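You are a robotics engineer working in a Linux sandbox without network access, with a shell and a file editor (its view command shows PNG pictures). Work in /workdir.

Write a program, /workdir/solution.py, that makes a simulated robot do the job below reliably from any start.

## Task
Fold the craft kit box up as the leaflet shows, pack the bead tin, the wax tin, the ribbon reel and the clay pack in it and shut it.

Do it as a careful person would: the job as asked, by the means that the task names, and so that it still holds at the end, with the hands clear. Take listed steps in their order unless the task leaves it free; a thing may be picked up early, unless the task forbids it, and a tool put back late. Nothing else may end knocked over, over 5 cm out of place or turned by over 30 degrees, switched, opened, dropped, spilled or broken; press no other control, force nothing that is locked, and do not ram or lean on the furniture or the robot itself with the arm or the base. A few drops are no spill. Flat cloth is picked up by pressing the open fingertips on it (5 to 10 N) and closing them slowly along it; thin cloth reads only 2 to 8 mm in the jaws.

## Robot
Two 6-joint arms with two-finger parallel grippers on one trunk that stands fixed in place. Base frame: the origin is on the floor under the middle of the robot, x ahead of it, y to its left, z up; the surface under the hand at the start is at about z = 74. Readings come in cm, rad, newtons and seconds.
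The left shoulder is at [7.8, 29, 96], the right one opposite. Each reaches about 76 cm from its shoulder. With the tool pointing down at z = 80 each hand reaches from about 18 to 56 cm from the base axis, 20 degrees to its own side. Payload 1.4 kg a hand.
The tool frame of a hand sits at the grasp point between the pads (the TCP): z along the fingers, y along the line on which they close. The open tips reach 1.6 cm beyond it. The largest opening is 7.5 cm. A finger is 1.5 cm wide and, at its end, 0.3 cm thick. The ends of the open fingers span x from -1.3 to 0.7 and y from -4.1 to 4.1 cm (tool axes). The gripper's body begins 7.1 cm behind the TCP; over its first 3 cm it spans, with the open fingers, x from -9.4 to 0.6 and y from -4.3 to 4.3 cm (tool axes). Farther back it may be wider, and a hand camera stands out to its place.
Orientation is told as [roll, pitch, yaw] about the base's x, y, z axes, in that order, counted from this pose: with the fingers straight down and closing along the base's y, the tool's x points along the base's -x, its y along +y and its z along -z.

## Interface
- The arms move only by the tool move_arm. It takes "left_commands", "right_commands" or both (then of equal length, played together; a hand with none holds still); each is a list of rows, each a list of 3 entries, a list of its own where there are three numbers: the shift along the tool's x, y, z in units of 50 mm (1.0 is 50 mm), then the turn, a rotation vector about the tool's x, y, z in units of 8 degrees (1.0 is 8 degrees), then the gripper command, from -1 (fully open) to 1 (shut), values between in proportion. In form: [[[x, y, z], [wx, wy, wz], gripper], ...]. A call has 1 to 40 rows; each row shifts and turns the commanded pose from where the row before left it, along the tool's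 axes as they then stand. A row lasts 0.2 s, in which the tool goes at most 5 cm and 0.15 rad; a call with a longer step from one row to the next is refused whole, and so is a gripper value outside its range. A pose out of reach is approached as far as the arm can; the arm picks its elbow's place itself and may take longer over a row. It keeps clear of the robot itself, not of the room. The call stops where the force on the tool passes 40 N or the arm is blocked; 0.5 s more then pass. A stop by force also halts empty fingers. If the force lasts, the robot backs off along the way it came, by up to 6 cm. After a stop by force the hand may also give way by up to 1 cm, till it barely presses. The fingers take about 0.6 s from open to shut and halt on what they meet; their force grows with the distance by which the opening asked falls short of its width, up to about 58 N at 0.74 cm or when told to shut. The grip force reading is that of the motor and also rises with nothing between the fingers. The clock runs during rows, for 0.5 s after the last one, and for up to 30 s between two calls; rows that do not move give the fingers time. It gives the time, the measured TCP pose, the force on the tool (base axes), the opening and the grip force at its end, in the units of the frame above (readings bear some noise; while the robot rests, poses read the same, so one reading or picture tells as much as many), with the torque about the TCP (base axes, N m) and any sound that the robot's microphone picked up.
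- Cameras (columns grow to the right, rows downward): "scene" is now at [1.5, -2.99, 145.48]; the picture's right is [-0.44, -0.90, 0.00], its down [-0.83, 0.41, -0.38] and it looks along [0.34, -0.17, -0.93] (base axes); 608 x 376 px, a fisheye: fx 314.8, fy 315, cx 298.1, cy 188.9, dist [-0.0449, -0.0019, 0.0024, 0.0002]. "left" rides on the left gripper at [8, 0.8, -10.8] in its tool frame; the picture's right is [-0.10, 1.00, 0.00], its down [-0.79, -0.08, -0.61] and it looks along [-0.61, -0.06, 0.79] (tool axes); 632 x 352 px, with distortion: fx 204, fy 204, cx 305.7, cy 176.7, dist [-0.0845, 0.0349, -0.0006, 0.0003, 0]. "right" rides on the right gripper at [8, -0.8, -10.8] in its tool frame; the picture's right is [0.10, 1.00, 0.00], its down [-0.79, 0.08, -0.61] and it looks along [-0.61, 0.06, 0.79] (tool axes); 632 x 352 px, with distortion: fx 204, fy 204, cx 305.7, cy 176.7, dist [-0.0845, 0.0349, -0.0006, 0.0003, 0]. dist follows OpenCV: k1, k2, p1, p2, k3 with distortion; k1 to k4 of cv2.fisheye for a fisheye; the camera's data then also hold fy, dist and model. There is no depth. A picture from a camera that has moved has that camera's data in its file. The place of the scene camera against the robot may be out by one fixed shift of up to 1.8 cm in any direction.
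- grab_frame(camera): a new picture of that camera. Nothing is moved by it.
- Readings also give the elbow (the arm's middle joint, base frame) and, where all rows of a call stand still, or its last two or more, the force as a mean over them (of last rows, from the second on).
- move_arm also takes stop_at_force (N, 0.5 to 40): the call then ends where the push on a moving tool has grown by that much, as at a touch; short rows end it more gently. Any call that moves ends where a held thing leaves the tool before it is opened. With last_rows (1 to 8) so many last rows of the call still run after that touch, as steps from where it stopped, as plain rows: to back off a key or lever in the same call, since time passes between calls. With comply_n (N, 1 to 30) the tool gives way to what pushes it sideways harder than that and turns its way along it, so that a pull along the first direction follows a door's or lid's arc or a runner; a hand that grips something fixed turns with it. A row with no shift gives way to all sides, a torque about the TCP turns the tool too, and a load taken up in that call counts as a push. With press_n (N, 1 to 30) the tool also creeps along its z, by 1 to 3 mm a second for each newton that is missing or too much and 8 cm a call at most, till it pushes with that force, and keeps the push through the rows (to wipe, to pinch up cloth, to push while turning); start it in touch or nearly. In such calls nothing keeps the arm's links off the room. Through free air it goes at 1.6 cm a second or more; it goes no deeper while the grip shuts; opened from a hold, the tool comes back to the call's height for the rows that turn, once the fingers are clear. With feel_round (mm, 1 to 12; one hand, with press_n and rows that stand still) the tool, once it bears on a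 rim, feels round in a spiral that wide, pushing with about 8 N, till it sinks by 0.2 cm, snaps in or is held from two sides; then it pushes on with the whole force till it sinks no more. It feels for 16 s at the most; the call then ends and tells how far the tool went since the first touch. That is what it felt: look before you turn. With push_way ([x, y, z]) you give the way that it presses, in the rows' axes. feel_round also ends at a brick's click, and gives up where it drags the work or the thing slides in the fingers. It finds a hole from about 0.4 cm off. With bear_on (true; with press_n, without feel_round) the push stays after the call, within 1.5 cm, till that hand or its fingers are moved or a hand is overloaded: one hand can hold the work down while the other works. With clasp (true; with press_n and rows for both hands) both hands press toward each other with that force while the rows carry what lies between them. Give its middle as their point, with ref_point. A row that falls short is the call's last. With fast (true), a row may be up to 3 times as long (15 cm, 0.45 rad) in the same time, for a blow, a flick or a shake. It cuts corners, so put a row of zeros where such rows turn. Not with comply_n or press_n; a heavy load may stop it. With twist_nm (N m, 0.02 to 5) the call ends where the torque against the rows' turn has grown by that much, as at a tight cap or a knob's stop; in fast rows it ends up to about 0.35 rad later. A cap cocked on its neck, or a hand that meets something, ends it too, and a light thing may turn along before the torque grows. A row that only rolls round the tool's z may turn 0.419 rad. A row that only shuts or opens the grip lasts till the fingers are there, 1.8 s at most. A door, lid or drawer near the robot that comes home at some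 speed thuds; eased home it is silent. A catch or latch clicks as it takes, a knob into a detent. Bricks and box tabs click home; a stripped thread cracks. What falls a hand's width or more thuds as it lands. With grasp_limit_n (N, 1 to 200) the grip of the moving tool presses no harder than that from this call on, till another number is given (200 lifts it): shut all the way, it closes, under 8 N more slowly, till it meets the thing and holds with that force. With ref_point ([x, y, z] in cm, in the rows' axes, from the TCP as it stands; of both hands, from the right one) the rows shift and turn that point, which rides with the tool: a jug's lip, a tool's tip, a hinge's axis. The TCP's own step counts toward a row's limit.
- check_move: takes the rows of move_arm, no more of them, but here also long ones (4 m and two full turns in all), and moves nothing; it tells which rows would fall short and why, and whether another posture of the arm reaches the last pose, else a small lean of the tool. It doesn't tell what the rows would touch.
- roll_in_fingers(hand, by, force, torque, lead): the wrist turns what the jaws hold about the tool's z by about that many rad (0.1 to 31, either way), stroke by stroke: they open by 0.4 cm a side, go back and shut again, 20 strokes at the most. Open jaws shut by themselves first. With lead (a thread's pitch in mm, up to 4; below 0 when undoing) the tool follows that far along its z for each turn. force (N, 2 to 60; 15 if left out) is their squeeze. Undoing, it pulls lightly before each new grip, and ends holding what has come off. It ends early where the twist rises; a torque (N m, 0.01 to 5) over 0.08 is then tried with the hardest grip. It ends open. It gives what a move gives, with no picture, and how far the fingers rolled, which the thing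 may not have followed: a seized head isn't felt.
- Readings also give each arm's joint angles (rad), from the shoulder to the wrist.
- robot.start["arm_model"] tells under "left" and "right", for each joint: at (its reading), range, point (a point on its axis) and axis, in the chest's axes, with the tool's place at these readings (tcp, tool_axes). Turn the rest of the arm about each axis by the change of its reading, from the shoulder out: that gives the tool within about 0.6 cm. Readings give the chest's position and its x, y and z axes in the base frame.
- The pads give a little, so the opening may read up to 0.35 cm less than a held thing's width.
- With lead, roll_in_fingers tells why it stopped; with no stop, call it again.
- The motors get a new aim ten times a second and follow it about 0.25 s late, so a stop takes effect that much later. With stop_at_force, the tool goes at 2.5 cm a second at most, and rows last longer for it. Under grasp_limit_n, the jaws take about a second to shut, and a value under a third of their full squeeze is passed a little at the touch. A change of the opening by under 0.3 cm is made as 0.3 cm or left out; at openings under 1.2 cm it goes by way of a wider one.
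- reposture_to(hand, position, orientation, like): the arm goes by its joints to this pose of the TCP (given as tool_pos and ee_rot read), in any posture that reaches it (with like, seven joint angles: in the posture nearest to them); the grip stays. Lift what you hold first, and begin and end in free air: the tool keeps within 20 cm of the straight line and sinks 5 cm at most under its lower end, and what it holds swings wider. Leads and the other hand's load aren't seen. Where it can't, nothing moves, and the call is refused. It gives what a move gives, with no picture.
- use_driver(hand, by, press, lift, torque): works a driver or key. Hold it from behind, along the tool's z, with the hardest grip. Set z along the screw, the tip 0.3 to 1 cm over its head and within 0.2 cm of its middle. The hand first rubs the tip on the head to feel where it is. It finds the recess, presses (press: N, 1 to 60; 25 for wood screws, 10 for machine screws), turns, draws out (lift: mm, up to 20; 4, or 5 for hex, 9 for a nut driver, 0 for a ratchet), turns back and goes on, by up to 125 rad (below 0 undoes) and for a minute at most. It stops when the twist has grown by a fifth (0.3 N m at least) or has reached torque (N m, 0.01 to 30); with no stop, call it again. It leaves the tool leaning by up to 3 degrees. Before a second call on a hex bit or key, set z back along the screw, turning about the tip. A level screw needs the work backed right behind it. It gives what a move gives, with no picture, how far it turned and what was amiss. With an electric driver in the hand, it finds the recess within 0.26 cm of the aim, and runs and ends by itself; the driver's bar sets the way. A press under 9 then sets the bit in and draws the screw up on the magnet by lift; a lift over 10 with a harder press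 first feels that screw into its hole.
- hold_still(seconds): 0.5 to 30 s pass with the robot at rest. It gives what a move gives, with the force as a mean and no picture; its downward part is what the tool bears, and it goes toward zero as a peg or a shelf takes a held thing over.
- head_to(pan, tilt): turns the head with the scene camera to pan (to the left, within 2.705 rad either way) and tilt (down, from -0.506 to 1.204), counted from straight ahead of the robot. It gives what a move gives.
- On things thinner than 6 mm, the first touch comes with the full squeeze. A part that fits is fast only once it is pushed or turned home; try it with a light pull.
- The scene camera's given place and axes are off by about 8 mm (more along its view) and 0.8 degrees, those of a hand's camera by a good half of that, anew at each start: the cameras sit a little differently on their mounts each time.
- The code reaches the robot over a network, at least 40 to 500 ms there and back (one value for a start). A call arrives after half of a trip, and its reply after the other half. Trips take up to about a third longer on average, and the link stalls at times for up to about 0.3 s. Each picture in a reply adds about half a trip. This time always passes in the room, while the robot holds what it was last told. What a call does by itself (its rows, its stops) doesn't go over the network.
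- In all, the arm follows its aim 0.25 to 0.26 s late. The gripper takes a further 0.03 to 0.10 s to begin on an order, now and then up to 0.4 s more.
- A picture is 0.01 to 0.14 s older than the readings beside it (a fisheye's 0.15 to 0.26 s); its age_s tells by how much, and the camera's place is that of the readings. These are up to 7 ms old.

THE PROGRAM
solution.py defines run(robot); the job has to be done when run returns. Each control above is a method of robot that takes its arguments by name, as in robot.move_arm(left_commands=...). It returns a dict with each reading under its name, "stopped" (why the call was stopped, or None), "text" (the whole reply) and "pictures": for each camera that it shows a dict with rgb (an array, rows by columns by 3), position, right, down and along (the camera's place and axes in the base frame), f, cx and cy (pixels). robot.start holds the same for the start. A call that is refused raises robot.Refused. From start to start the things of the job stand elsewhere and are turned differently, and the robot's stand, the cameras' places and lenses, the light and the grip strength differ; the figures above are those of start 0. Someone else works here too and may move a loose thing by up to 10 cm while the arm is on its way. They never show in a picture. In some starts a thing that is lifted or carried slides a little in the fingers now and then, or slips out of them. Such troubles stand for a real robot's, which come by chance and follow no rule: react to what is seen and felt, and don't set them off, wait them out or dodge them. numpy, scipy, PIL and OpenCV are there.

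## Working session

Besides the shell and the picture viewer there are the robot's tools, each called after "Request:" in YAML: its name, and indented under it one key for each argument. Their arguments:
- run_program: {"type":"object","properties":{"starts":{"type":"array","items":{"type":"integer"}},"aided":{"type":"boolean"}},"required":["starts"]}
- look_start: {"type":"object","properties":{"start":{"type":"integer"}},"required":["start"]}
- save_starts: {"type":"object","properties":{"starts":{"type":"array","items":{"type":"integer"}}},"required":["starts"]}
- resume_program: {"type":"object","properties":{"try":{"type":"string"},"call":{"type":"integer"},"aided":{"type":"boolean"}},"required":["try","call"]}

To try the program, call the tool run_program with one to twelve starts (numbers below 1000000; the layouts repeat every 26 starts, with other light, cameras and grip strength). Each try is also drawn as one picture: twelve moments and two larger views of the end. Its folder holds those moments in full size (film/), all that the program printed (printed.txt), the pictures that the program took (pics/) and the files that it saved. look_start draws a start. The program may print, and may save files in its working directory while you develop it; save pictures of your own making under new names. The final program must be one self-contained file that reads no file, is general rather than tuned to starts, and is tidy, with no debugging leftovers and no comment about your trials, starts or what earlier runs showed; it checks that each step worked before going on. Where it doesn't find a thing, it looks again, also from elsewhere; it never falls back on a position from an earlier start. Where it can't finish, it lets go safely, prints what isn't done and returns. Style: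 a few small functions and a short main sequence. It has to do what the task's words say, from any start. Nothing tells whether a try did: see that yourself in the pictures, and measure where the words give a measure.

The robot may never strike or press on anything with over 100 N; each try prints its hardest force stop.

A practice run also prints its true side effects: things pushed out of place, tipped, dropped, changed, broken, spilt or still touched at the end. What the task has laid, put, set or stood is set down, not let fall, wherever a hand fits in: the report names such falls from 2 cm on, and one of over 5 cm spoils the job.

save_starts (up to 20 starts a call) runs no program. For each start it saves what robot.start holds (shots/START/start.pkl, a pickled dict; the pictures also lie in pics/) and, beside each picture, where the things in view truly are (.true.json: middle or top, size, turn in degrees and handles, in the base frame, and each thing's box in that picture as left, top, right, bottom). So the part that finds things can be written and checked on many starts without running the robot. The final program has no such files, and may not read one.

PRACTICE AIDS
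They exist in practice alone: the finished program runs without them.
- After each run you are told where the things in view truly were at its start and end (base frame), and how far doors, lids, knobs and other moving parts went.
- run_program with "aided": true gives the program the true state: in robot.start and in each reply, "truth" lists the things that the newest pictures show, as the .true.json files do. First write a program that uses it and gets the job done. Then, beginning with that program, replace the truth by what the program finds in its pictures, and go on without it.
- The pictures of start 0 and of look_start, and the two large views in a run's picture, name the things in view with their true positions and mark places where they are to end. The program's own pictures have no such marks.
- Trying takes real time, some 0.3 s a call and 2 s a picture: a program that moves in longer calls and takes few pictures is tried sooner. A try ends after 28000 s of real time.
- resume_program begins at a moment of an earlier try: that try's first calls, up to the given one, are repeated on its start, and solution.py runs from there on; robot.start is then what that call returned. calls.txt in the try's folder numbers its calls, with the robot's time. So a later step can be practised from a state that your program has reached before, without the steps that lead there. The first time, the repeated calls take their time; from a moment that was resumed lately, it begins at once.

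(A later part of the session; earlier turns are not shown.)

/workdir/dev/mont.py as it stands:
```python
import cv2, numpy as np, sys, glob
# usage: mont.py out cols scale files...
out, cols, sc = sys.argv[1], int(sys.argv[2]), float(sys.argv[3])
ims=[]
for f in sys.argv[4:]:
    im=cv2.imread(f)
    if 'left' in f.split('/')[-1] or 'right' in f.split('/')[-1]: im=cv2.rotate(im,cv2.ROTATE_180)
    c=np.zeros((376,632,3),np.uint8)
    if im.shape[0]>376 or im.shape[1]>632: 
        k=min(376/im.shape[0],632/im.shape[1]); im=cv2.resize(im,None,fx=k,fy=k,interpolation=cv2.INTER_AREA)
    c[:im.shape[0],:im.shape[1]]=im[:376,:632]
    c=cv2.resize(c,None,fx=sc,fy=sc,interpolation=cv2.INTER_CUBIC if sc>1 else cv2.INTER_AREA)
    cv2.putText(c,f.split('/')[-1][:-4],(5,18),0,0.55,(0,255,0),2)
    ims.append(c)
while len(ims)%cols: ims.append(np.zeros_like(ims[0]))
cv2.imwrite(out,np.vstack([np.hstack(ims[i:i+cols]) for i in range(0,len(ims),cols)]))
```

```bash
cd /workdir; ls runs/064_start29 | head -150; cat dev/p5_2ears.py
```

```text
calls.txt
cp_sides.pkl
film
film.png
log.txt
look000l.jpg
look000s.jpg
look001l.jpg
look002l.jpg
look002s.jpg
look003r.jpg
look004r.jpg
look004s.jpg
look005r.jpg
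look006r.jpg
look006s.jpg
look007r.jpg
look008r.jpg
look008s.jpg
look009r.jpg
look010r.jpg
look010s.jpg
look011r.jpg
look012r.jpg
look012s.jpg
look013l.jpg
look014l.jpg
look014s.jpg
look015l.jpg
look016l.jpg
look016s.jpg
look017l.jpg
look017s.jpg
look018l.jpg
look019l.jpg
look019s.jpg
look020l.jpg
look021l.jpg
look021s.jpg
look022l.jpg
look023l.jpg
look023s.jpg
look024l.jpg
look025l.jpg
look025s.jpg
look026l.jpg
look027l.jpg
look027s.jpg
look028l.jpg
look029l.jpg
look029s.jpg
look030l.jpg
look031l.jpg
look031s.jpg
look032r.jpg
look033r.jpg
look033s.jpg
look034l.jpg
look035l.jpg
look035s.jpg
look036l.jpg
look037l.jpg
look037s.jpg
look038l.jpg
look038r.jpg
look038s.jpg
look039l.jpg
look040l.jpg
look040s.jpg
look041l.jpg
look042r.jpg
look043r.jpg
look043s.jpg
look044r.jpg
look044s.jpg
look045r.jpg
look046r.jpg
look046s.jpg
look047r.jpg
look047s.jpg
look048l.jpg
look048r.jpg
look048s.jpg
look049l.jpg
look050r.jpg
look051r.jpg
look051s.jpg
look052r.jpg
look052s.jpg
look053l.jpg
look053r.jpg
look053s.jpg
look054l.jpg
look055r.jpg
look056r.jpg
look056s.jpg
look057r.jpg
look057s.jpg
look058r.jpg
look059r.jpg
look059s.jpg
look060r.jpg
look060s.jpg
look061l.jpg
look061r.jpg
look061s.jpg
look062l.jpg
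look063r.jpg
look064r.jpg
look064s.jpg
look065r.jpg
look065s.jpg
look066l.jpg
look066r.jpg
look066s.jpg
look067l.jpg
look068r.jpg
look069r.jpg
look069s.jpg
look070r.jpg
look070s.jpg
look071l.jpg
look071r.jpg
look071s.jpg
look072l.jpg
look073r.jpg
look074r.jpg
look074s.jpg
look075r.jpg
look075s.jpg
look076l.jpg
look076r.jpg
look076s.jpg
look077l.jpg
look078r.jpg
look079r.jpg
look079s.jpg
look080r.jpg
look080s.jpg
look081l.jpg
look081r.jpg
look081s.jpg
look082l.jpg
look083r.jpg
look084r.jpg
look084s.jpg
look085r.jpg
look085s.jpg
look086l.jpg
look086r.jpg


# ---------------------------------------------------------------- the ears

# Each ear with its side (1 left) and its end of the box (1 back).
EARS = {'left front ear': (1, -1), 'left back ear': (1, 1), 'right back ear': (-1, 1), 'right front ear': (-1, -1)}


def leant(towards, degrees):
    return Rotation.from_rotvec(np.cross(Z, towards) * np.radians(degrees)).as_matrix()


@lru_cache
def ear_sweeps(s, e):
    """The shut fingers push an ear round by its foot; pushed higher up, it would tip its wall in and jam."""
    angles = np.radians([0, 25, 50, 75, 100, 125])
    outward = np.array([(e * np.sin(a), s * np.cos(a), 0) for a in angles])
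    path = [vec(e * (7.32 + 4 * np.cos(a)), s * (8.9 - 3.2 * np.sin(a)), 1.5 + 0.4 * np.sin(min(a, 1.57))) for a in angles] + 0.6 * outward
    start, blade = path[0] + 2.8 * outward[0], np.array(list(product((-0.8, 3.6), (-1.25, 1.25), [3.6])))
    spots = [(start + 6 * Z, 0, 0), (start, 0, 0), *zip(path, range(6), (0, 3, 4, 4, 4, 3)), (path[3], 3, 0), (path[2], 2, 0), (path[2] + 6 * Z, 2, 0)]
    options = []
    for leans in ((0, 0), (15, 0), (30, 0), (15, 15), (30, 15), (30, 30)):
        leaning = np.array([leant(n, lean) for n, lean in zip(outward, np.interp(angles, (0.9, 1.8), leans))])
        for spin, (pitch, heading) in product(range(0, 360, 30), [(0, 0), *product((15, 30), range(0, 360, 60))]):
            R = leaning @ pose(pitch, yaw=spin - heading, heading=heading)
            ahead = np.maximum(-np.einsum('aij,bj,ai->ab', R, blade, outward).min(1), 0)
            if (cost := ahead @ (18, 18, 12, 3, 1, 8) + 0.1 * (sum(leans) + pitch)) < 30:
                options.append((cost, [Box(0, 0, 0).way(at, R[i], 0, -push * outward[i]) for at, i, push in spots], (spin, pitch, heading, leans)))
    return Moves(options)


@lru_cache
def ear_presses(s, e):
    """The open jaws slide along the side wall and shut the ear against it, so that it springs back to a right angle."""
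    outline = np.array([(x, 0, h) for h in np.arange(0, 5, 0.25) for x in (-1, 1 + h)])
    steps = [(-4, 3.6, 6.4, 8), (-4, 3.6, 6.4, 1.7), (0, 3.6, 6.4, 1.6), (2.4, 3.3, 5.6, 1.5), (3.6, 2.4, 3.4, 1.5), (4.5, 1.5, 1.9, 1.5),
             (5, 1.35, 1.5, 1.5), (3, 3, 4.6, 1.5), (-1, 3.6, 6, 1.5), (-2, 3.6, 6, 8)]
    options = []
    for flip, pitch in product((0, 180), range(-40, 41, 10)):
        edge = outline @ pose(pitch, yaw=flip).T
        lead = (-e * edge[edge[:, 2] < 3.1, 0]).max()
        options.append((4 * lead, [Box(0, 0, 0).way(vec(e * (7.32 - along + lead), s * (8.8 - inside + width / 2), z), pose(pitch, yaw=flip), width)
                                   for along, inside, width, z in steps], (flip, pitch)))
    return Moves(options)


def push_ear(job, ear, plan, guesses):
    ways = job.approach(plan, alone=False)
    job.sight.expect(guesses=[{ear: a} for a in guesses], place=0.4, **{ear: 9, SIDES[EARS[ear][0]]: 3})
    plan.arm.go(*ways[:7], still=2 * (ways[0].width > 0), grasp_limit_n=200)
    plan.arm.go(*ways[7:])
    job.look(plan.arm)


def ear_parts(box, ear):
    s, e = EARS[ear]
    return [ear_sweeps(s, e)] * bool(box.angles[ear] <= 45) + [ear_presses(s, e)], wall_grips(box.moved(), [-s], (-3, 0, 3), (5, 20), push=12)


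def fold_ear(job, ear):
    def work():
        parts, grips = ear_parts(job.box, ear)
        hold, *plans = job.arrange(*parts, helper=grips)
        job.take(hold)
        if job.box.angles[ear] <= 45:
            push_ear(job, ear, plans[0], range(-10, 90, 15))
        if job.box.angles[ear] > 45:
            push_ear(job, ear, plans[-1], range(40, 110, 15))
            job.overfolds[ear] += 1
        else:
            job.blame()
        job.let_go(hold.arm)
        job.sight.expect(place=0.4, **{SIDES[hold.notes[0]]: 3})

    job.complete(f'the {ear} is not folded in', lambda: job.box.angles[ear] >= 84 - 4 * job.overfolds[ear], work, 9)


def fold_ears(job):
    ears = [ear for ear in EARS if job.box.angles[ear] < 84 - 4 * job.overfolds[ear] or not job.overfolds[ear]]
    while ears:
        ears.sort(key=lambda ear: -share_out(job.rig, job.room, job.box, *ear_parts(job.box, ear))[0])
        fold_ear(job, ears.pop())
```

```bash
cd /workdir; cut -c1-230 runs/064_start29/log.txt | sed -n 1,110p
```

```text
room [62.1 -8.2  2.2] [18.  58.8 50. ] [29.7 14.2 y48] 
   look 2 ls True 3.3,-0.9,-13.5,0.0 {}
   slide l0 30,15,49 34,6,49 36,7,40
   look 3 r True 2.9,-0.3,-12.4,0.0 {}
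   look 4 rs True 2.5,-0.5,-11.7,0.0 {}
 catch c30 t59 #4 [32.7 7.3 y54] RS10
   look 5 r True 2.6,-0.6,-11.5,0.0 {}
   look 6 rs True 3.0,-0.7,-11.3,0.0 {}
 catch c41 t85 #6 [32.2 7.8 y54] RS27
   look 7 r True 2.8,-0.9,-11.0,0.0 {}
   look 8 rs True 2.8,-0.9,-10.7,0.0 {}
 catch c52 t112 #8 [32.4 7.6 y54] RS68
   look 9 r True 2.6,-1.2,-10.2,0.0 {}
   look 10 rs True 2.8,-1.5,-9.3,0.0 {}
 overfold c61 t130 #10 [32.1 7.8 y53] RS76 rfe-3 rbe-3
   look 11 r True 2.6,-1.3,-9.5,0.0 {}
   look 12 rs True 2.9,-1.4,-9.3,0.0 {}
 overfold c70 t148 #12 [32.0 7.8 y53] RS79 rfe-6 rbe-6
   blame r 0.7,1.0,1.2,0.9,1.5,-0.1
   look 13 l False 2.9,-1.4,-9.3,0.0 {}
   look 15 l False 0.2,0.7,1.4,0.0 {}
   slide l0 35,6,44 40,15,14 39,15,14
 catch c93 t195 #19 [39.2 14.3 y13] LS17
 catch c104 t221 #21 [39.2 14.3 y13] LS31
 catch c115 t246 #23 [39.1 14.8 y13] LS67
 overfold c124 t264 #25 [39.1 14.5 y13] LS75 lfe-2 lbe-2
 overfold c133 t281 #27 [39.1 14.4 y13] LS78 lfe-4 lbe-4
   blame l 0.1,0.6,2.0,0.5,1.5,0.3
 overfold c142 t298 #29 [39.1 14.4 y13] LS80
   blame l 0.1,0.5,2.1,0.3,1.6,0.4
== sides c142 t298 real 306
   slide l0 39,16,14 34,12,24 34,13,24
   plans r0:(-1,82,()) l8:(0,0,0,(30,15)) l6:(0,-10)
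   look 32 r False -0.2,1.0,0.6,0.0 {}
   look 35 ls True 0.0,1.1,0.9,0.0 {'lbe': '69/80'}
 lbe sweep c161 t338 #35 [34.2 11.9 y23] LS74 lbe80
   look 36 l True 0.0,1.1,0.8,0.0 {'lbe': '71/80'}
 lbe press c167 t350 #37 [34.2 11.9 y23] LS78 lbe89
   slide l3 34,13,25 43,9,45 43,9,45
   plans l0:(1,82,()) r8:(270,15,0,(30,30)) r4:(0,40)
   look 42 r False -0.1,1.2,-0.0,0.0 {}
   look 44 rs True 0.3,1.1,0.6,0.0 {'rfe': '78/-5'}
 rfe sweep c190 t391 #44 [43.2 7.8 y45] LS85 RS68
   look 45 r False 0.3,1.1,0.6,0.0 {'rfe': '78/-5'}
   look 46 sr True 0.3,1.2,0.6,0.0 {'rfe': '78/-5'}
   look 47 rs True 0.2,1.2,0.7,0.0 {'rfe': '57/-5'}
 rfe press c197 t406 #47 [43.3 7.8 y45] 
   look 48 lrs True 0.3,1.2,0.6,0.0 {'rfe': '57/-5'}
   plans l0:(1,82,()) r4:(0,40)
   look 50 r False 0.4,1.2,1.2,0.0 {'rfe': '57/-5'}
   look 51 sr True 0.3,1.2,0.9,0.0 {'rfe': '58/-5'}
   look 52 rs True 0.3,1.2,0.9,0.0 {'rfe': '35/-5'}
 rfe press c213 t439 #52 [43.2 7.8 y44] 
   look 53 lrs True 0.4,1.1,0.6,0.0 {'rfe': '34/-5'}
   plans l0:(1,82,()) r8:(270,15,0,(30,30)) r4:(0,40)
   look 55 r False 0.3,1.0,0.1,0.0 {'rfe': '34/-5'}
   look 56 sr True 0.2,1.2,0.7,0.0 {'rfe': '33/-5'}
   look 57 rs True 0.2,1.2,1.2,0.0 {'rfe': '78/-5'}
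 rfe sweep c229 t474 #57 [43.3 8.0 y45] RS66
   look 58 r False 0.2,1.2,1.2,0.0 {'rfe': '78/-5'}
   look 59 sr True 0.2,1.2,1.3,0.0 {'rfe': '78/-5'}
   look 60 rs True 0.2,1.2,1.3,0.0 {'rfe': '35/-5'}
 rfe press c236 t489 #60 [43.3 8.0 y45] 
   look 61 lrs True 0.3,1.1,1.1,0.0 {'rfe': '34/-5'}
   blame r 0.6,0.5,2.3,-0.3,1.4,-0.2
   plans l0:(1,82,()) r8:(270,15,0,(30,30)) r7:(0,30)
   look 63 r False 0.2,1.1,0.6,0.0 {'rfe': '35/-5'}
   look 64 sr True 0.2,1.2,1.4,0.0 {'rfe': '34/-5'}
 rfe sweep c252 t519 #65 [43.6 8.0 y47] RS62
   blame r 0.2,1.0,1.4,0.8,1.0,1.0
   plans l0:(1,82,()) r11:(330,15,0,(30,30)) r7:(0,30)
   look 68 r False 0.4,0.8,0.6,0.0 {}
   look 70 rs True 0.3,0.8,2.3,0.0 {'rfe': '-24/-4'}
 rfe sweep c268 t549 #70 [43.5 8.3 y47] rfe-4 rbe-4
   blame r 0.3,1.1,1.1,0.9,1.0,0.0
   look 71 lrs True 0.2,0.9,1.4,0.0 {'rfe': '-22/-4'}
   plans l0:(1,82,()) r12:(300,15,0,(30,30)) r7:(0,30)
   look 73 r False 0.6,1.0,2.5,0.0 {'rfe': '-20/-4'}
   look 74 sr True 0.3,1.1,0.5,0.0 {'rfe': '-20/-4'}
 rfe sweep c284 t585 #75 [43.1 8.4 y46] rfe-6
   blame r 0.2,1.1,1.2,0.9,1.0,0.5
   plans l0:(1,82,()) r12:(270,30,0,(15,15)) r7:(0,30)
   look 78 r False 0.5,0.9,0.7,0.0 {}
   look 80 rs True 0.3,0.7,0.6,0.0 {'RS': '56/43'}
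 rfe sweep c300 t612 #80 [42.9 8.8 y46] RS43 rfe-3
   blame r 0.2,0.7,1.9,0.1,1.1,1.2
   look 81 lrs True 0.3,0.7,-0.1,0.0 {'RS': '55/43'}
   plans l0:(1,82,()) r12:(240,15,60,(15,15)) r7:(0,30)
   look 82 l True 0.4,0.6,0.5,0.0 {'RS': '54/43'}
   look 83 r False 0.5,0.4,0.5,0.0 {'RS': '54/43'}
   look 84 sr True 0.2,0.9,0.7,0.0 {'RS': '53/43'}
   look 85 rs True 0.2,0.9,0.8,0.0 {'RS': '51/43'}
 rfe sweep c316 t647 #85 [42.8 8.9 y46] 
   blame r 0.2,1.0,1.3,1.0,1.1,1.5
   look 86 lrs True 0.2,0.8,0.9,0.0 {'RS': '50/43'}
   plans l0:(1,82,()) r14:(330,30,0,(30,15)) r7:(0,30)
   look 87 l True 0.2,0.9,0.7,0.0 {'RS': '50/43'}
   look 88 r False 0.3,0.9,1.7,0.0 {'RS': '50/43'}
 rfe sweep c332 t684 #90 [42.6 8.9 y45] 
   blame r 0.2,0.8,1.7,0.4,0.9,0.2
FAILED the right front ear is not folded in
last [42.6 8.9 y45] LS81
end real 831
```

```bash
cd /workdir; cat dev/p4_planning.py
```

```text
# ---------------------------------------------------------------- the room and the planner

# How far each point of the box's rim may lie beyond the table's edge.
OVERHANG = 2.5 + np.maximum(-7.65 - EDGES[0][::SPARSE, 0], 0)
# The lower rim of a supply in the jaws, from their ends, and places round the box where it can be lifted over the wall.
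LOAD = turn(2, np.arange(0, 360, 45)) @ vec(2.9, 0, -0.5)
GATES = [(u, v, 4.3) for u, v in across([(-14, 4), (-2, 14.5), (-1, 18.5)])]


def square(half, z):
    return np.array([(s * half, t * half, z) for s, t in ((1, 1), (1, -1), (-1, -1), (-1, 1))])


def put(place, points):
    return points @ turn(2, place[2]).T + vec(*place[:2], 0)


def within(place, points):
    return (points - vec(*place[:2], TABLE)) @ turn(2, place[2])


def find_tray(view, ranges=((25, 75), (-42, 20), (0, 89))):
    """The tray is a dark square with the bright table all round it."""
    ring = lambda half: np.array([a + (b - a) * t for a, b in zip(square(half, TABLE + 0.5), np.roll(square(half, TABLE + 0.5), 1, 0))
                                  for t in np.arange(0, 1, 0.2)])
    light = view.maps[..., 1]
    dark = np.clip(float(np.percentile(light, 70)) - 0.25 - light, -0.25, 0.25) * view.unhidden()
    place, contrast = locate([(view, dark)], ring(9.3), ring(11.7), ranges, (1.5, 1.5, 9))
    return place if contrast > 0.22 else None


def find_leaflet(views, blank):
    """The leaflet leans back and bears rows of pink drawings."""
    face = lambda spots: np.array([(0.45 * up - 9.65, left, TABLE + 0.89 * up) for left, up in spots])
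    drawings = [*product((-15.6, -5.2, 5.2, 15.6), (14.5, 23)), *product((-12, -9, 9, 12), (4, 7))]
    paper = [*product((-20.3, -10.4, 0, 10.4, 20.3), (14.5, 23)), *product((-19, -4, 0, 4, 19), (3, 8)), *product((-15.6, -5.2, 5.2, 15.6), (10.2, 19))]
    layers = [(view, np.maximum(view.pinkness(white=-1), -0.5) * view.unhidden(blank.rim())) for view in views]
    beside = lambda poses: (np.abs((blank.rim()[::2] - poses[:, None]) @ turn(2, poses[:, 2]))[..., :2] > (8, 19.5)).any(-1).all(-1)
    place, contrast = locate(layers, face(drawings), face(paper), [(5, 70), (40, 70), (-30, 70)], (2, 2, 5), beside)
    return place if contrast > 0.3 else None


def find_table(view, blank):
    """How far the bright table is seen to go from the blank towards the robot."""
    points = blank.origin + turn(2, np.arange(100, 281, 5))[:, None, :, 0] * np.arange(8, 40, 0.5)[:, None]
    light, seen = view.sample(points, view.maps[..., 1]), view.clear(points.reshape(-1, 3)).reshape(len(points), -1)
    bright = (light > np.percentile(light[seen], 50) - 0.33) & seen
    return points[np.arange(len(points)), np.maximum(np.cumprod(bright, 1).sum(1) - 4, 0)]


class Room:
    """What the hands and the box have to keep clear of, and the part of the table that is sure to be there."""

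    def __init__(self, tray, leaflet, table):
        self.tray, self.leaflet, self.heap = tray, leaflet, 2.2
        corners = put(tray, square(10.5, 0))
        known = np.vstack([corners, put(leaflet, square(1, 0) * (9.6, 21, 0)), table])
        hull = ConvexHull(np.vstack([known, known + turn(2, leaflet[2]) @ vec(20, 0, 0)])[:, :2])
        self.table, self.wall = hull.equations, min(corners[:, 1].min() - 3, -39)

    def clearance(self, points, tray=True):
        """How far points are from where they must not be."""
        x, y, z = np.moveaxis(points, -1, 0)
        mount = np.hypot(np.maximum(x - MOUNT[0], 0), np.maximum(np.abs(z - MOUNT[1] + 4) - 4, 0)) - 2.2
        a, b, c = np.moveaxis(within(self.leaflet, points), -1, 0)
        leaflet = np.max([0.89 * (-9.65 - a) + 0.45 * c, a - 11, np.abs(b) - 21, c - 26.5], 0) - 2.5
        a, b, c = np.moveaxis(np.abs(within(self.tray, points)), -1, 0)
        supplies = np.max([a - 10.5, b - 10.5, c - self.heap], 0) - 1
        return np.min([mount, leaflet, y - self.wall] + [supplies] * tray, 0)

    def crowding(self, rim):
        return np.maximum(-self.clearance(rim).min(-1), 0)

    def strain(self, rim):
        """How badly a box with this rim is placed: too near to something, or far over the table's edge."""
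        beyond = (rim[..., :2] @ self.table[:, :2].T + self.table[:, 2]).max(-1)
        return 1.5 * self.crowding(rim) + np.where(rim[..., 2] < TABLE + 1, beyond - OVERHANG, 0).max(-1, initial=0)


def carried(way, box, goal):
    return way._replace(at=goal.world(box.local(way.at)), R=goal.R @ box.R.T @ way.R, force=goal.R @ box.R.T @ way.force)


class Plan(namedtuple('Plan', 'cost arm ways notes balls')):
    """One hand's ways for a box at the origin."""

    def at(self, box):
        return [carried(way, Box(0, 0, 0), Box(box.x, box.y, box.yaw)) for way in self.ways]

    def crowded(self, balls=None):
        """The plan made dearer for coming near to the other arm, which has these balls or else waits."""
        cost = self.waiting()[0] if balls is None else 15 * max(2.5 - apart(self.balls, balls), 0)
        return self._replace(cost=self.cost + cost)

    def waiting(self):
        """What it costs for the other hand to wait at home or high above it, and the better of these."""
        other = self.arm.rig.other(self.arm)
        return min(((cost + 15 * max(2.5 - apart(self.balls, arm_balls(other.side, other.solve(way), OPEN)), 0), way)
                    for cost, way in ((0, other.home), (5, lifted(other.home, 38)))), key=lambda option: option[0])


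def cheapest(plans):
    return min(plans, key=lambda plan: plan.cost)


class Moves:
    """The alternatives for one hand's part in a step: (cost, ways, notes) for a box at the origin.

    avoid tells how far points are from what the hand must not touch; abreast ways are played along with the other hand's."""

    def __init__(self, options, avoid=None, tray=True, sides=(1, -1), abreast=False):
        costs, self.ways, self.notes = zip(*options)
        self.at, self.R, self.off, self.width, self.force = (np.array([[way[i] for way in ways] for ways in self.ways]) for i in range(5))
        balls = hand_balls(self.at - apply(self.R, self.off), self.R, self.width)
        low = (balls[..., 2] - HAND[:, 3] - TABLE)[..., HAND[:, 3] > 0.9].min((1, 2))
        self.costs, self.tray, self.sides, self.abreast = costs + 15 * np.maximum(1.5 - low, 0), tray, sides, abreast
        if avoid:
            self.costs += 30 * np.maximum(0.5 - (avoid(balls) - HAND[:, 3]).min((1, 2)), 0)

    def reach(self, arm, places, ways=slice(None)):
        """The joint angles and aims for each place of the box and each alternative, and the cost with the joints' ranges."""
        R, shift = turn(2, places[:, 2])[:, None, None], places[:, None, None] * (1, 1, 0)
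        at, R, off, force = apply(R, self.at[:, ways]) + shift, R @ self.R[:, ways], self.off[:, ways], apply(R, self.force[:, ways])
        q, aim = loaded(arm.side, at, R, off, force) if self.force.any() else [inverse(arm.side, at - apply(R, off), R)] * 2
        spare, stretched = np.minimum(slack(q), slack(aim)).min(2), np.maximum(0.85 - q[..., 2].min(2), 0)
        barred = (spare < 0.02) | (arm.side not in self.sides)
        return q, aim, self.costs + 200 * np.maximum(0.2 - spare, 0) + 50 * stretched + arm.distrust(q) + 1000 * barred

    def estimate(self, arm, places):
        """Roughly the least cost at each of many places, going only by how the shoulder sees the box."""
        x, y = (places[:, :2] - (6, 30 * arm.side)).T
        seen, index = np.unique(np.round([np.hypot(x, y) / 3, (places[:, 2] - np.degrees(np.arctan2(y, x))) / 15]), axis=1, return_inverse=True)
        ahead = np.stack([6 + 3 * seen[0], np.full_like(seen[0], 30 * arm.side), 15 * seen[1]], -1)
        return np.concatenate([self.reach(arm, part, slice(1, None, 2))[2].min(1) for part in np.array_split(ahead, 8) if len(part)])[index.ravel()]

    def plans(self, arm, boxes, room, count=6):
        """The best few for an arm in this room, if the box is at any of these places."""
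        q, aim, costs = self.reach(arm, np.array([(box.x, box.y, box.yaw) for box in boxes]))
        likely = np.argsort(costs.max(0))[:10 * count]
        balls = arm_balls(arm.side, np.concatenate([aim, q])[:, likely], self.width[likely])
        lead = np.linalg.norm(balls[:len(boxes), ..., FINGER_BALL, :] - balls[len(boxes):, ..., FINGER_BALL, :], axis=-1).max((0, 2))
        costs = costs.max(0)[likely] + 20 * np.maximum((RADII - room.clearance(balls, self.tray)).max((0, 2, 3)), 0) + 10 * np.maximum(lead - LEAD, 0)
        return [Plan(costs[i], arm, self.ways[likely[i]], self.notes[likely[i]], balls[:, i]) for i in np.argsort(costs)[:count]]

    def best(self, arms, boxes, room):
        return cheapest(plan.crowded() for arm in arms for plan in self.plans(arm, boxes, room))


def share_out(rig, room, box, parts, helper=None):
    """The cheapest plans for one hand's parts of a step, after that for the other hand's help if any, and their cost."""
    options = []
    for arm in rig.arms:
        ranked = [part.plans(arm, [box], room) for part in parts]
        for aid in helper.plans(rig.other(arm), [box], room) if helper else [None]:
            beside = aid and (aid.balls if helper.abreast else aid.balls[:, -1:])
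            plans = [aid] * bool(aid) + [cheapest(plan.crowded(beside) for plan in choice) for choice in ranked]
            options.append((sum(plan.cost for plan in plans), plans))
    return min(options, key=lambda option: option[0])


def blend(a, b, t):
    return a.moved(a.x + (b.x - a.x) * t, a.y + (b.y - a.y) * t, a.yaw + (b.yaw - a.yaw) * t)


def upright(box):
    return [s for s, side in SIDES.items() if box.angles[side] > 60]


def places(room, box, shapes=()):
    """Places to which the box could be slid, and what that costs; shapes are what it is to be folded into there."""
    turns = np.arange(-180, 181, 10) if upright(box) else np.zeros(1)
    grid = np.array(list(product(np.arange(19, 59, 3.0), np.arange(-9, 34, 3.0), box.yaw + turns)))
    now = vec(box.x, box.y, box.yaw)
    costs = np.linalg.norm((grid - now) * (0.25, 0.25, 0.08), axis=1)
    costs += 6 + 99 * (costs < 0.6) + np.maximum(np.abs(grid[:, 2] - box.yaw) - 100, 0) / 8
    for t, shape in [(1, shape) for shape in (box, *shapes)] + [(t, box) for t in np.arange(0.1, 0.9, 0.11)]:
        there = now + (grid - now) * t
        rims = shape.moved().rim() @ turn(2, -there[:, 2]) + there[:, None] * (1, 1, 0)
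        costs += 20 * (room.strain(rims) if t == 1 else np.maximum(room.crowding(rims) - room.crowding(box.rim()), 0))
        grid, costs = grid[costs < 60], costs[costs < 60]
    return grid, costs


def pose(pitch=0, roll=0, yaw=0, heading=0):
    """The turn of a tool that points down, is spun by yaw, then rolled and pitched forward along a heading."""
    return turn(2, heading) @ turn(1, -pitch) @ turn(0, roll) @ turn(2, yaw)


def lifted(way, z):
    return way._replace(at=vec(*way.at[:2], max(way.at[2], TABLE + z)), force=np.zeros(3))


def wall_grip(box, s, u, pitch, flip, roll, push, tilts):
    """Ways from above a side wall to a pinch on it, on through the tilts that the box may then be given, and to pushing it down."""
    R, leaning = turn(0, -s * roll) @ pose(pitch, yaw=flip), box.folded(**{SIDES[s]: 90 - roll})
    top, at = box.on(SIDES[s], u, s * 13.45), leaning.on(SIDES[s], u, s * 10.95)
    return [box.way(top + 3.5 * R[:, 2], R, 4), box.way(top - R[:, 2], R, 4), box.way(at, R, 3),
            *(box.folded(tilt).way(at, R, 0) for tilt in (box.tilt, *tilts)), box.way(at, R, 0, (0, 0, -push))]


def wall_grips(box, sides, spots=(-2, 2), rolls=(5,), push=0, courses=((0, ()),), shapes=(), pitches=range(-45, 46, 15)):
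    """courses are (cost, tilts); the hand keeps clear of the rest of the box, also of these shapes that it is folded into meanwhile."""
    options = [(cost + abs(pitch) / 10 + abs(roll - 5) / 5, wall_grip(box, s, u, pitch, flip, roll, push, tilts), (s, 87 - roll, tilts))
               for s, u, flip, pitch, roll, (cost, tilts) in product(sides, spots, (0, 180), pitches, rolls, courses)]
    panels = [panel for panel in PANELS if 'side' not in panel and ('ear' not in panel or box.angles[panel] > 30)]
    return Moves(options, lambda balls: np.hstack([box.distance(balls[:, :4], panels)] + [shape.distance(balls[:, -1:], panels) - 0.8 for shape in shapes]))


def handles(box):
    """Ways to get hold of the box in order to slide it: pinching a side that stands, or else pressing on the flat blank."""
    if upright(box):
        return wall_grips(box, upright(box))
    return Moves([(pitch / 10, [box.way(vec(u, 0, z), pose(pitch, heading=heading), 6, (0, 0, -push)) for z, push in ((8, 0), (1.2, 0), (0.3, 9))], None)
                  for u, heading, pitch in product((-2.5, 2.5, 18), range(-180, 180, 20), (0, 15, 30))])


class Job:
    """The robot with what it knows of the box and the room."""

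    def __init__(self, robot):
        self.rig = Rig(robot)
        self.sight, self.overfolds = Sight(self.rig), Counter()
        self.room = self.first_view = self.posture = None

    @property
    def box(self):
        return self.sight.box

    def survey(self):
        """Finds the blank, the tray and the leaflet."""
        self.rig.call('head_to', pan=0.8, tilt=1.0)
        views = [self.sight.view('left'), self.sight.view('scene')]
        for pan, out in ((0.15, 28), (0.3, 22), (0.0, 31)):
            for arm in self.rig.arms:
                arm.anchor()
                arm.go(lifted(arm.way, 20), arm.home._replace(at=vec(29, out * arm.side, TABLE + 24)), step=3)
            self.rig.call('head_to', pan=pan, tilt=1.1)
            scene = self.sight.view('scene')
            views.append(self.sight.view('left'))
            if self.sight.search(scene, views[-1]) and (tray := find_tray(scene)) is not None:
                views = [view.correct(self.sight.errors[CAMERAS[view.camera]]) for view in views + [scene]]
                if (leaflet := find_leaflet(views, self.box)) is not None:
                    self.room, self.first_view = Room(tray, leaflet, find_table(scene, self.box)), scene
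                    return
        raise Failed('the blank, the tray or the leaflet was not found')

    def look(self, *arms, scene=True):
        """Brings the belief up to date; where no camera finds the box as expected, looks for it all over the table."""
        hands = [self.sight.view(arm.name) for arm in arms or self.busy()]
        whole = [self.sight.view('scene')] if scene else []
        if not self.sight.update(hands + whole) and not self.sight.search(*whole or [self.sight.view('scene')], *hands):
            raise Halted('the box is not seen')

    def busy(self):
        return [arm for arm in self.rig.arms if np.linalg.norm(arm.way.at - arm.home.at) > 2]

    def withdraw(self):
        """Lets go and takes the hands up and away; if they are in each other's way, to the side first."""
        for aside in (0, 3, 5, 8):
            for arm in self.busy():
                arm.anchor()
            for arm in sorted(self.busy(), key=Arm.width, reverse=True):
                with suppress(Halted):
                    arm.grip(OPEN if arm.width() > 0.7 else 4)
                    arm.go(lifted(arm.way._replace(at=arm.way.at + vec(0, aside * arm.side, 0)), 12), step=2)
            for arm in self.busy():
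                with suppress(Halted):
                    self.park(arm)

    def blame(self):
        """Makes the next plans keep away from the posture last used."""
        if self.posture:
            arm, q = self.posture
            arm.failures.append(q)
            self.posture = None

    def complete(self, what, done, work, tries):
        """Works and looks till the box is as it should be."""
        for _ in range(tries):
            try:
                if self.sight.guesses != ({},):
                    self.look()
                if done():
                    return
                before = self.box
                work()
                self.look()
                if all(abs(self.box.angles[panel] - before.angles[panel]) < 6 for panel in PANELS):
                    self.blame()
            except Halted:
                self.blame()
                self.withdraw()
                self.sight.expect(guesses=(*self.sight.guesses, *self.box.rests()), place=1.5)
        if not done():
            raise Failed(what)

    def travel(self, arm, goal, laden=False):
        """Takes a hand to a way by its joints, as low over the box and the room as is safe.

        A load is kept near the table up to the box, and lifted only over its wall."""
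        start, fixed = arm.here(goal), self.rig.other(arm).balls()[:, None]
        back = goal._replace(at=vec(30, 20 * arm.side, TABLE), R=pose(10, heading=-20 * arm.side) @ DOWN)
        routes = [[lifted(way, z) for way in (start, *[back] * detour, goal)] for z in (0, 9, 13, 18, 24) for detour in range(1 + (z > 9))]
        for spot, z in product(GATES * laden, (7.2, 9.5)):
            gate = goal._replace(at=self.box.world(spot))
            if slack(arm.solve(gate)) > 0.1:
                low = [way._replace(at=vec(*way.at[:2], gate.at[2])) for way in arm.ways(arm.path([start, gate], 0.25), goal)]
                routes.append([*low, lifted(gate, z), lifted(goal, z)])

        def risk(q):
            balls = arm_balls(arm.side, q, max(goal.width, arm.way.width)) + arm.shift
            near = np.maximum(RADII - np.minimum(self.room.clearance(balls), self.box.distance(balls) - 1.2 - laden), 0).max(1)
            if laden:
                load = np.array([way.at for way in arm.ways(q, goal)])[:, None] + LOAD
                near += 3 * np.maximum(1.3 - np.minimum(self.room.clearance(load) + 1, self.box.distance(load)), 0).max(1)
                near += 0.1 * (load[:, 0, 2] > TABLE + 5)
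            return near.sum() + max(2.5 - apart(balls, fixed), 0) * 10 + 0.03 * len(q)

        arm.go(*arm.ways(min((arm.path([start, *route, goal]) for route in routes), key=risk), goal), step=4.5)

    def park(self, *arms):
        for arm in sorted(arms, key=lambda arm: -np.linalg.norm((arm.way.at - arm.home.at)[:2])):
            if arm in self.busy():
                self.travel(arm, arm.home._replace(width=arm.way.width))

    def make_way(self, plan):
        """Takes the other hand to where it waits, unless it is there or higher."""
        other, way = self.rig.other(plan.arm), plan.waiting()[1]
        if np.linalg.norm(other.way.at - lifted(way, other.way.at[2] - TABLE).at) > 2:
            self.travel(other, way._replace(width=other.way.width))

    def approach(self, plan, alone=True, laden=False):
        """Brings a hand to its plan's first way and looks at the box from there; gives the ways for where the box is."""
        if alone:
            self.make_way(plan)
        self.posture = plan.arm, plan.arm.solve(plan.at(self.box)[1])
        for _ in range(3):
            before = self.box
            self.travel(plan.arm, plan.at(before)[0], laden)
            self.sight.expect(place=0.15)
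            self.look(plan.arm, scene=False)
            if np.abs(self.box.rim() - before.rim()).max() < 2.5:
                break
        return plan.at(self.box)

    def take(self, plan):
        """Gets hold of the box; a side that is pinched comes to stand as the jaws do."""
        *ways, last = self.approach(plan)
        plan.arm.go(*ways[:4], step=1.5, still=2 * (last.width == 0), grasp_limit_n=200)
        if last.width == 0:
            s, angle, _ = plan.notes
            if self.box.angles['front'] < 80:
                self.sight.expect(self.box.folded(**{SIDES[s]: angle}), **{SIDES[s]: 5})
            if plan.arm.width() > 1.5:
                raise Halted('the pinch has missed')
        if last.force.any():
            plan.arm.go(last)

    def let_go(self, arm):
        free = arm.way._replace(force=np.zeros(3))
        opened = free._replace(width=np.clip(arm.width() + 2, 3, OPEN))
        arm.go(free, opened, opened, opened, opened._replace(at=free.at - 6 * free.R[:, 2]), step=1.5)

    def slide(self, plan, goal):
        self.take(plan)
        start, held = self.box, plan.arm.way
        drag = 0.5 * np.linalg.norm(held.force) * unit(goal.origin - start.origin)
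        self.sight.expect(goal, place=1.5)
        plan.arm.go(*(carried(held, start, blend(start, goal, t))._replace(force=held.force + drag) for t in np.linspace(0, 1, 9)), step=1.3)
        self.let_go(plan.arm)
        self.look()

    def first_slide(self, grips, goal):
        """What it costs to take the box to a place with one grip or else two, and the first grip with the place that it leads to."""
        stops = [blend(self.box, goal, t) for t in (0, 0.25, 0.5, 0.75, 1)]
        grip = grips.best(self.rig.arms, stops[::2], self.room)
        if grip.cost < 60:
            return grip.cost / 2, grip, goal
        first, second = (grips.best(self.rig.arms, part, self.room) for part in (stops[:3], stops[2:]))
        return min((grip.cost / 2, grip, goal), (20 + (first.cost + second.cost) / 2, first, stops[2]), key=lambda option: option[0])

    def better_place(self, least, parts, helper, shapes, toll):
        """A grip and a place to slide the box to, such that the slide and the step together cost less than this."""
        box, grips, move = self.box, handles(self.box.moved()), None
        grid, costs = places(self.room, box, shapes)
        costs += toll(grid)
        hopes = costs + np.min([sum(part.estimate(arm, grid) for part in parts) + (helper.estimate(self.rig.other(arm), grid) if helper else 0)
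                                for arm in self.rig.arms], 0) if len(grid) else costs
        for _ in range(50):
            if not len(grid) or hopes.min() > least - 2:
                break
            i = hopes.argmin()
            goal = box.moved(*grid[i])
            cost = costs[i] + share_out(self.rig, self.room, goal, parts, helper)[0]
            if cost < least:
                effort, *first = self.first_slide(grips, goal)
                cost += effort
                if cost < least:
                    least, move = cost, first
            hopes += 0.5 * np.clip(cost - hopes[i], 0, 40) * np.exp(-np.sum(((grid - grid[i]) / (5, 5, 15)) ** 2, 1))
            hopes[i] = np.inf
        return move

    def arrange(self, *parts, helper=None, shapes=(), toll=lambda places: 0, content=8):
        """Slides the box to where these parts of a step are done best, if that is worth while; gives their plans."""
        floor = sum(part.costs.min() for part in parts + (helper,) * bool(helper))
        for attempt in range(4):
            box = self.box
            cost, plans = share_out(self.rig, self.room, box, parts, helper)
            place = vec(box.x, box.y, box.yaw)
            cost += toll(place) + 20 * max([self.room.strain(shape.moved(*place).rim()) for shape in shapes], default=0)
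            least = cost - 8 * attempt
            if attempt == 3 or least < floor + content or not (move := self.better_place(least, parts, helper, shapes, toll)):
                break
            self.slide(*move)
        if cost > 180:
            raise Failed('no place was found where the hands can reach the box')
        return plans
```

```bash
cd /workdir; R=runs/064_start29; python3 dev/mont.py tmp/m.png 2 1.0 $R/look003r.jpg $R/look012r.jpg $R/look032r.jpg $R/look042r.jpg $R/look044r.jpg $R/look044s.jpg; cat dev/vt.py; cat dev/x3.py
```

```text
import glob,pickle,sys,time,json
for f in sorted(glob.glob('/workdir/dev/p[0-5]_*.py')): exec(compile(open(f).read(),f,'exec'))
exec(open('/workdir/dev/truth.py').read())
class Replay(Rig):
    def __init__(s, r): s.reply = r; s.clicks = 0; s.arms = s.left, s.right = Arm(s, 'left'), Arm(s, 'right')
    def picture(s, camera): return s.P if hasattr(s, 'P') else s.reply['pictures'][camera]
    def at(s, shot): s.reply, s.P = shot['r'], shot['P']; return shot['camera']
def start(st): return pickle.load(open(f'/workdir/shots/{st}/start.pkl','rb'))
LAY=pickle.load(open('/workdir/tmp/lay.pkl','rb'))
def sheet(ims, cols, f='tmp/a.png'):
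    h, w = ims[0].shape[:2]; ims = [cv2.resize(i, (w, h)) for i in ims]; ims += [ims[0] * 0] * (-len(ims) % cols)
    cv2.imwrite(f, np.vstack([np.hstack(ims[i:i + cols]) for i in range(0, len(ims), cols)]))
def shots(r): return pickle.load(open(f'/workdir/runs/{r}/shots.pkl', 'rb'))
def views_of(s): return [View(*v[:4], np.vstack([np.pad(h, ((0, len(RADII) - len(h)), (0, 0)), constant_values=999) for h in np.split(v[4], 2)])) for v in s['views']]
def sight_of(s):
    g = Sight(type('R', (), dict(arms=()))); g.box, g.errors, g.doubt = Box(*s['pre'][0]), *s['pre'][1:]; g.guesses = s['guesses']; return g
import sys
for n in ('catch', 'overfold', 'lock', 'tip', 'seat_tabs'): traced(n)
_rf, _ti = raise_front, tuck_in
def raise_front(job, *a): _rf(job, *a); say(' raised c%d' % G.n, '#%d' % (len(SHOTS) - 1), fmt((job.box.x, job.box.y, job.box.yaw)), fmt([job.box.angles[k] for k in CHAIN], 0), state())
def tuck_in(job, *a): say(' swung c%d' % G.n, state()); _ti(job, *a); say(' tucked c%d' % G.n, '#%d' % (len(SHOTS) - 1), fmt((job.box.x, job.box.y, job.box.yaw)), state())
_pe = push_ear
def push_ear(job, ear, plan, guesses):
    t = ' %s %s' % (SHORT[ear], 'press' if plan.ways[0].width else 'sweep'); G.tag = None
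    ap = job.approach
    def approach(*a, **k):
        w = ap(*a, **k); G.tag = t; return w
    job.approach = approach
    try: _pe(job, ear, plan, guesses)
    finally: del job.approach
def item(name):
    t = T.get(name)
    return '' if not t else 'true %s y%d' % (fmt(t['centre']), t.get('yaw', 0) % 180)
_sg = Packer.sighted
_sv = Sight.view
def sv(s, camera):
    v = _sv(s, camera)
    if camera != 'scene' and sys._getframe(1).f_code.co_name == 'carry': G.close = v
    return v
Sight.view = sv
def sg(s, view, supply, span):
    if span == 6 and view.camera == 'scene':
        keep = s.spots[supply]; ok = _sg(s, G.close, supply, span); b = s.spots[supply]; s.spots[supply] = keep
        say('   close', ok, fmt(s.job.box.local(b.origin)[:2]), '%d' % ((b.yaw - s.job.box.yaw) % 180)); cv2.imwrite('close%03d%s.jpg' % (G.n, G.close.camera[0]), G.close.picture['rgb'][..., ::-1])
    ok = _sg(s, view, supply, span); b = s.spots[supply]; t = T.get(supply.name)
    if view not in G.pics: G.pics.append(view); cv2.imwrite('seek%03d%s.jpg' % (G.n, view.camera[0]), view.picture['rgb'][..., ::-1]); SHOTS.append(dict(seek=G.n, view=(view.camera, view.picture, view.pivots, view.turns, view.balls), errors=s.job.sight.errors, T=dict(T), tray=s.job.room.tray, box=raw(s.job.box)))
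    if not ok or span < 5 or t and np.hypot(b.x - t['centre'][0], b.y - t['centre'][1]) > 2: say('   sighted', G.n, view.camera, supply.name, span, ok, fmt((b.x, b.y, b.yaw)), item(supply.name))
    return ok
Packer.sighted = sg
_pu, _ld, _dt = Packer.pick_up, Packer.lay_down, Packer.draw_tray
def pu(s, supply, plan):
    r = _pu(s, supply, plan); say(' pick c%d' % G.n, supply.name, '%s%.0f' % (plan.arm.name[0], plan.cost), plan.notes, bool(r), 'w%.1f' % plan.arm.width()); return r
def ld(s, supply, plan, *a):
    r = _ld(s, supply, plan, *a); say(' lay c%d' % G.n, supply.name, plan.notes, r); return r
_so = Packer.slot_of
def so(s, supply):
    r = _so(s, supply); at = s.job.box.local(s.spots[supply].origin)[:2]
    if np.abs(at).max() < 9: say('   lies', fmt(at), r, supply.name in T and fmt(true_box(T).local(vec(*T[supply.name]['centre']))))
    return r
Packer.slot_of = so
def dt(s, spot): a = s.shift; _dt(s, spot); say(' draw c%d' % G.n, s.job.room.tray, s.shift, item('supplies tray'))
Packer.pick_up, Packer.lay_down, Packer.draw_tray = pu, ld, dt
def pack_all(job):
    pack_supplies(job)
    if 'craft kit box' in T:
        for arm in job.rig.arms: job.park(arm)
        job.rig.picture('scene'); b = true_box(T); say('   items', *[fmt(b.local(vec(*T[x.name]['centre']))) for x in SUPPLIES if x.name in T])
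def shut(job):
    cp = job.complete
    def complete(what, done, work, tries):
        def w(): work(); G.tag = ' shut'
        def d(): r = done(); say('   seen %.1f+%.1f' % (job.box.angles['back'], job.box.angles['lid'])); return r
        cp(what, d, w, tries)
    job.complete = complete; shut_lid(job)
STEPS = dict(sides=lambda job: raise_flaps(job, SIDES.values(), 86), ears=fold_ears, front=fold_front, back=crease_back,
             tuck=fold_lid_flaps, down=set_down, pack=pack_all, shut=shut)
@guarded
def run(robot):
    job = begin(robot, CP); names = list(STEPS)
    for n in names[names.index(G.stage) + 1 if CP else 0:]: STEPS[n](job); checkpoint(job, n)
```

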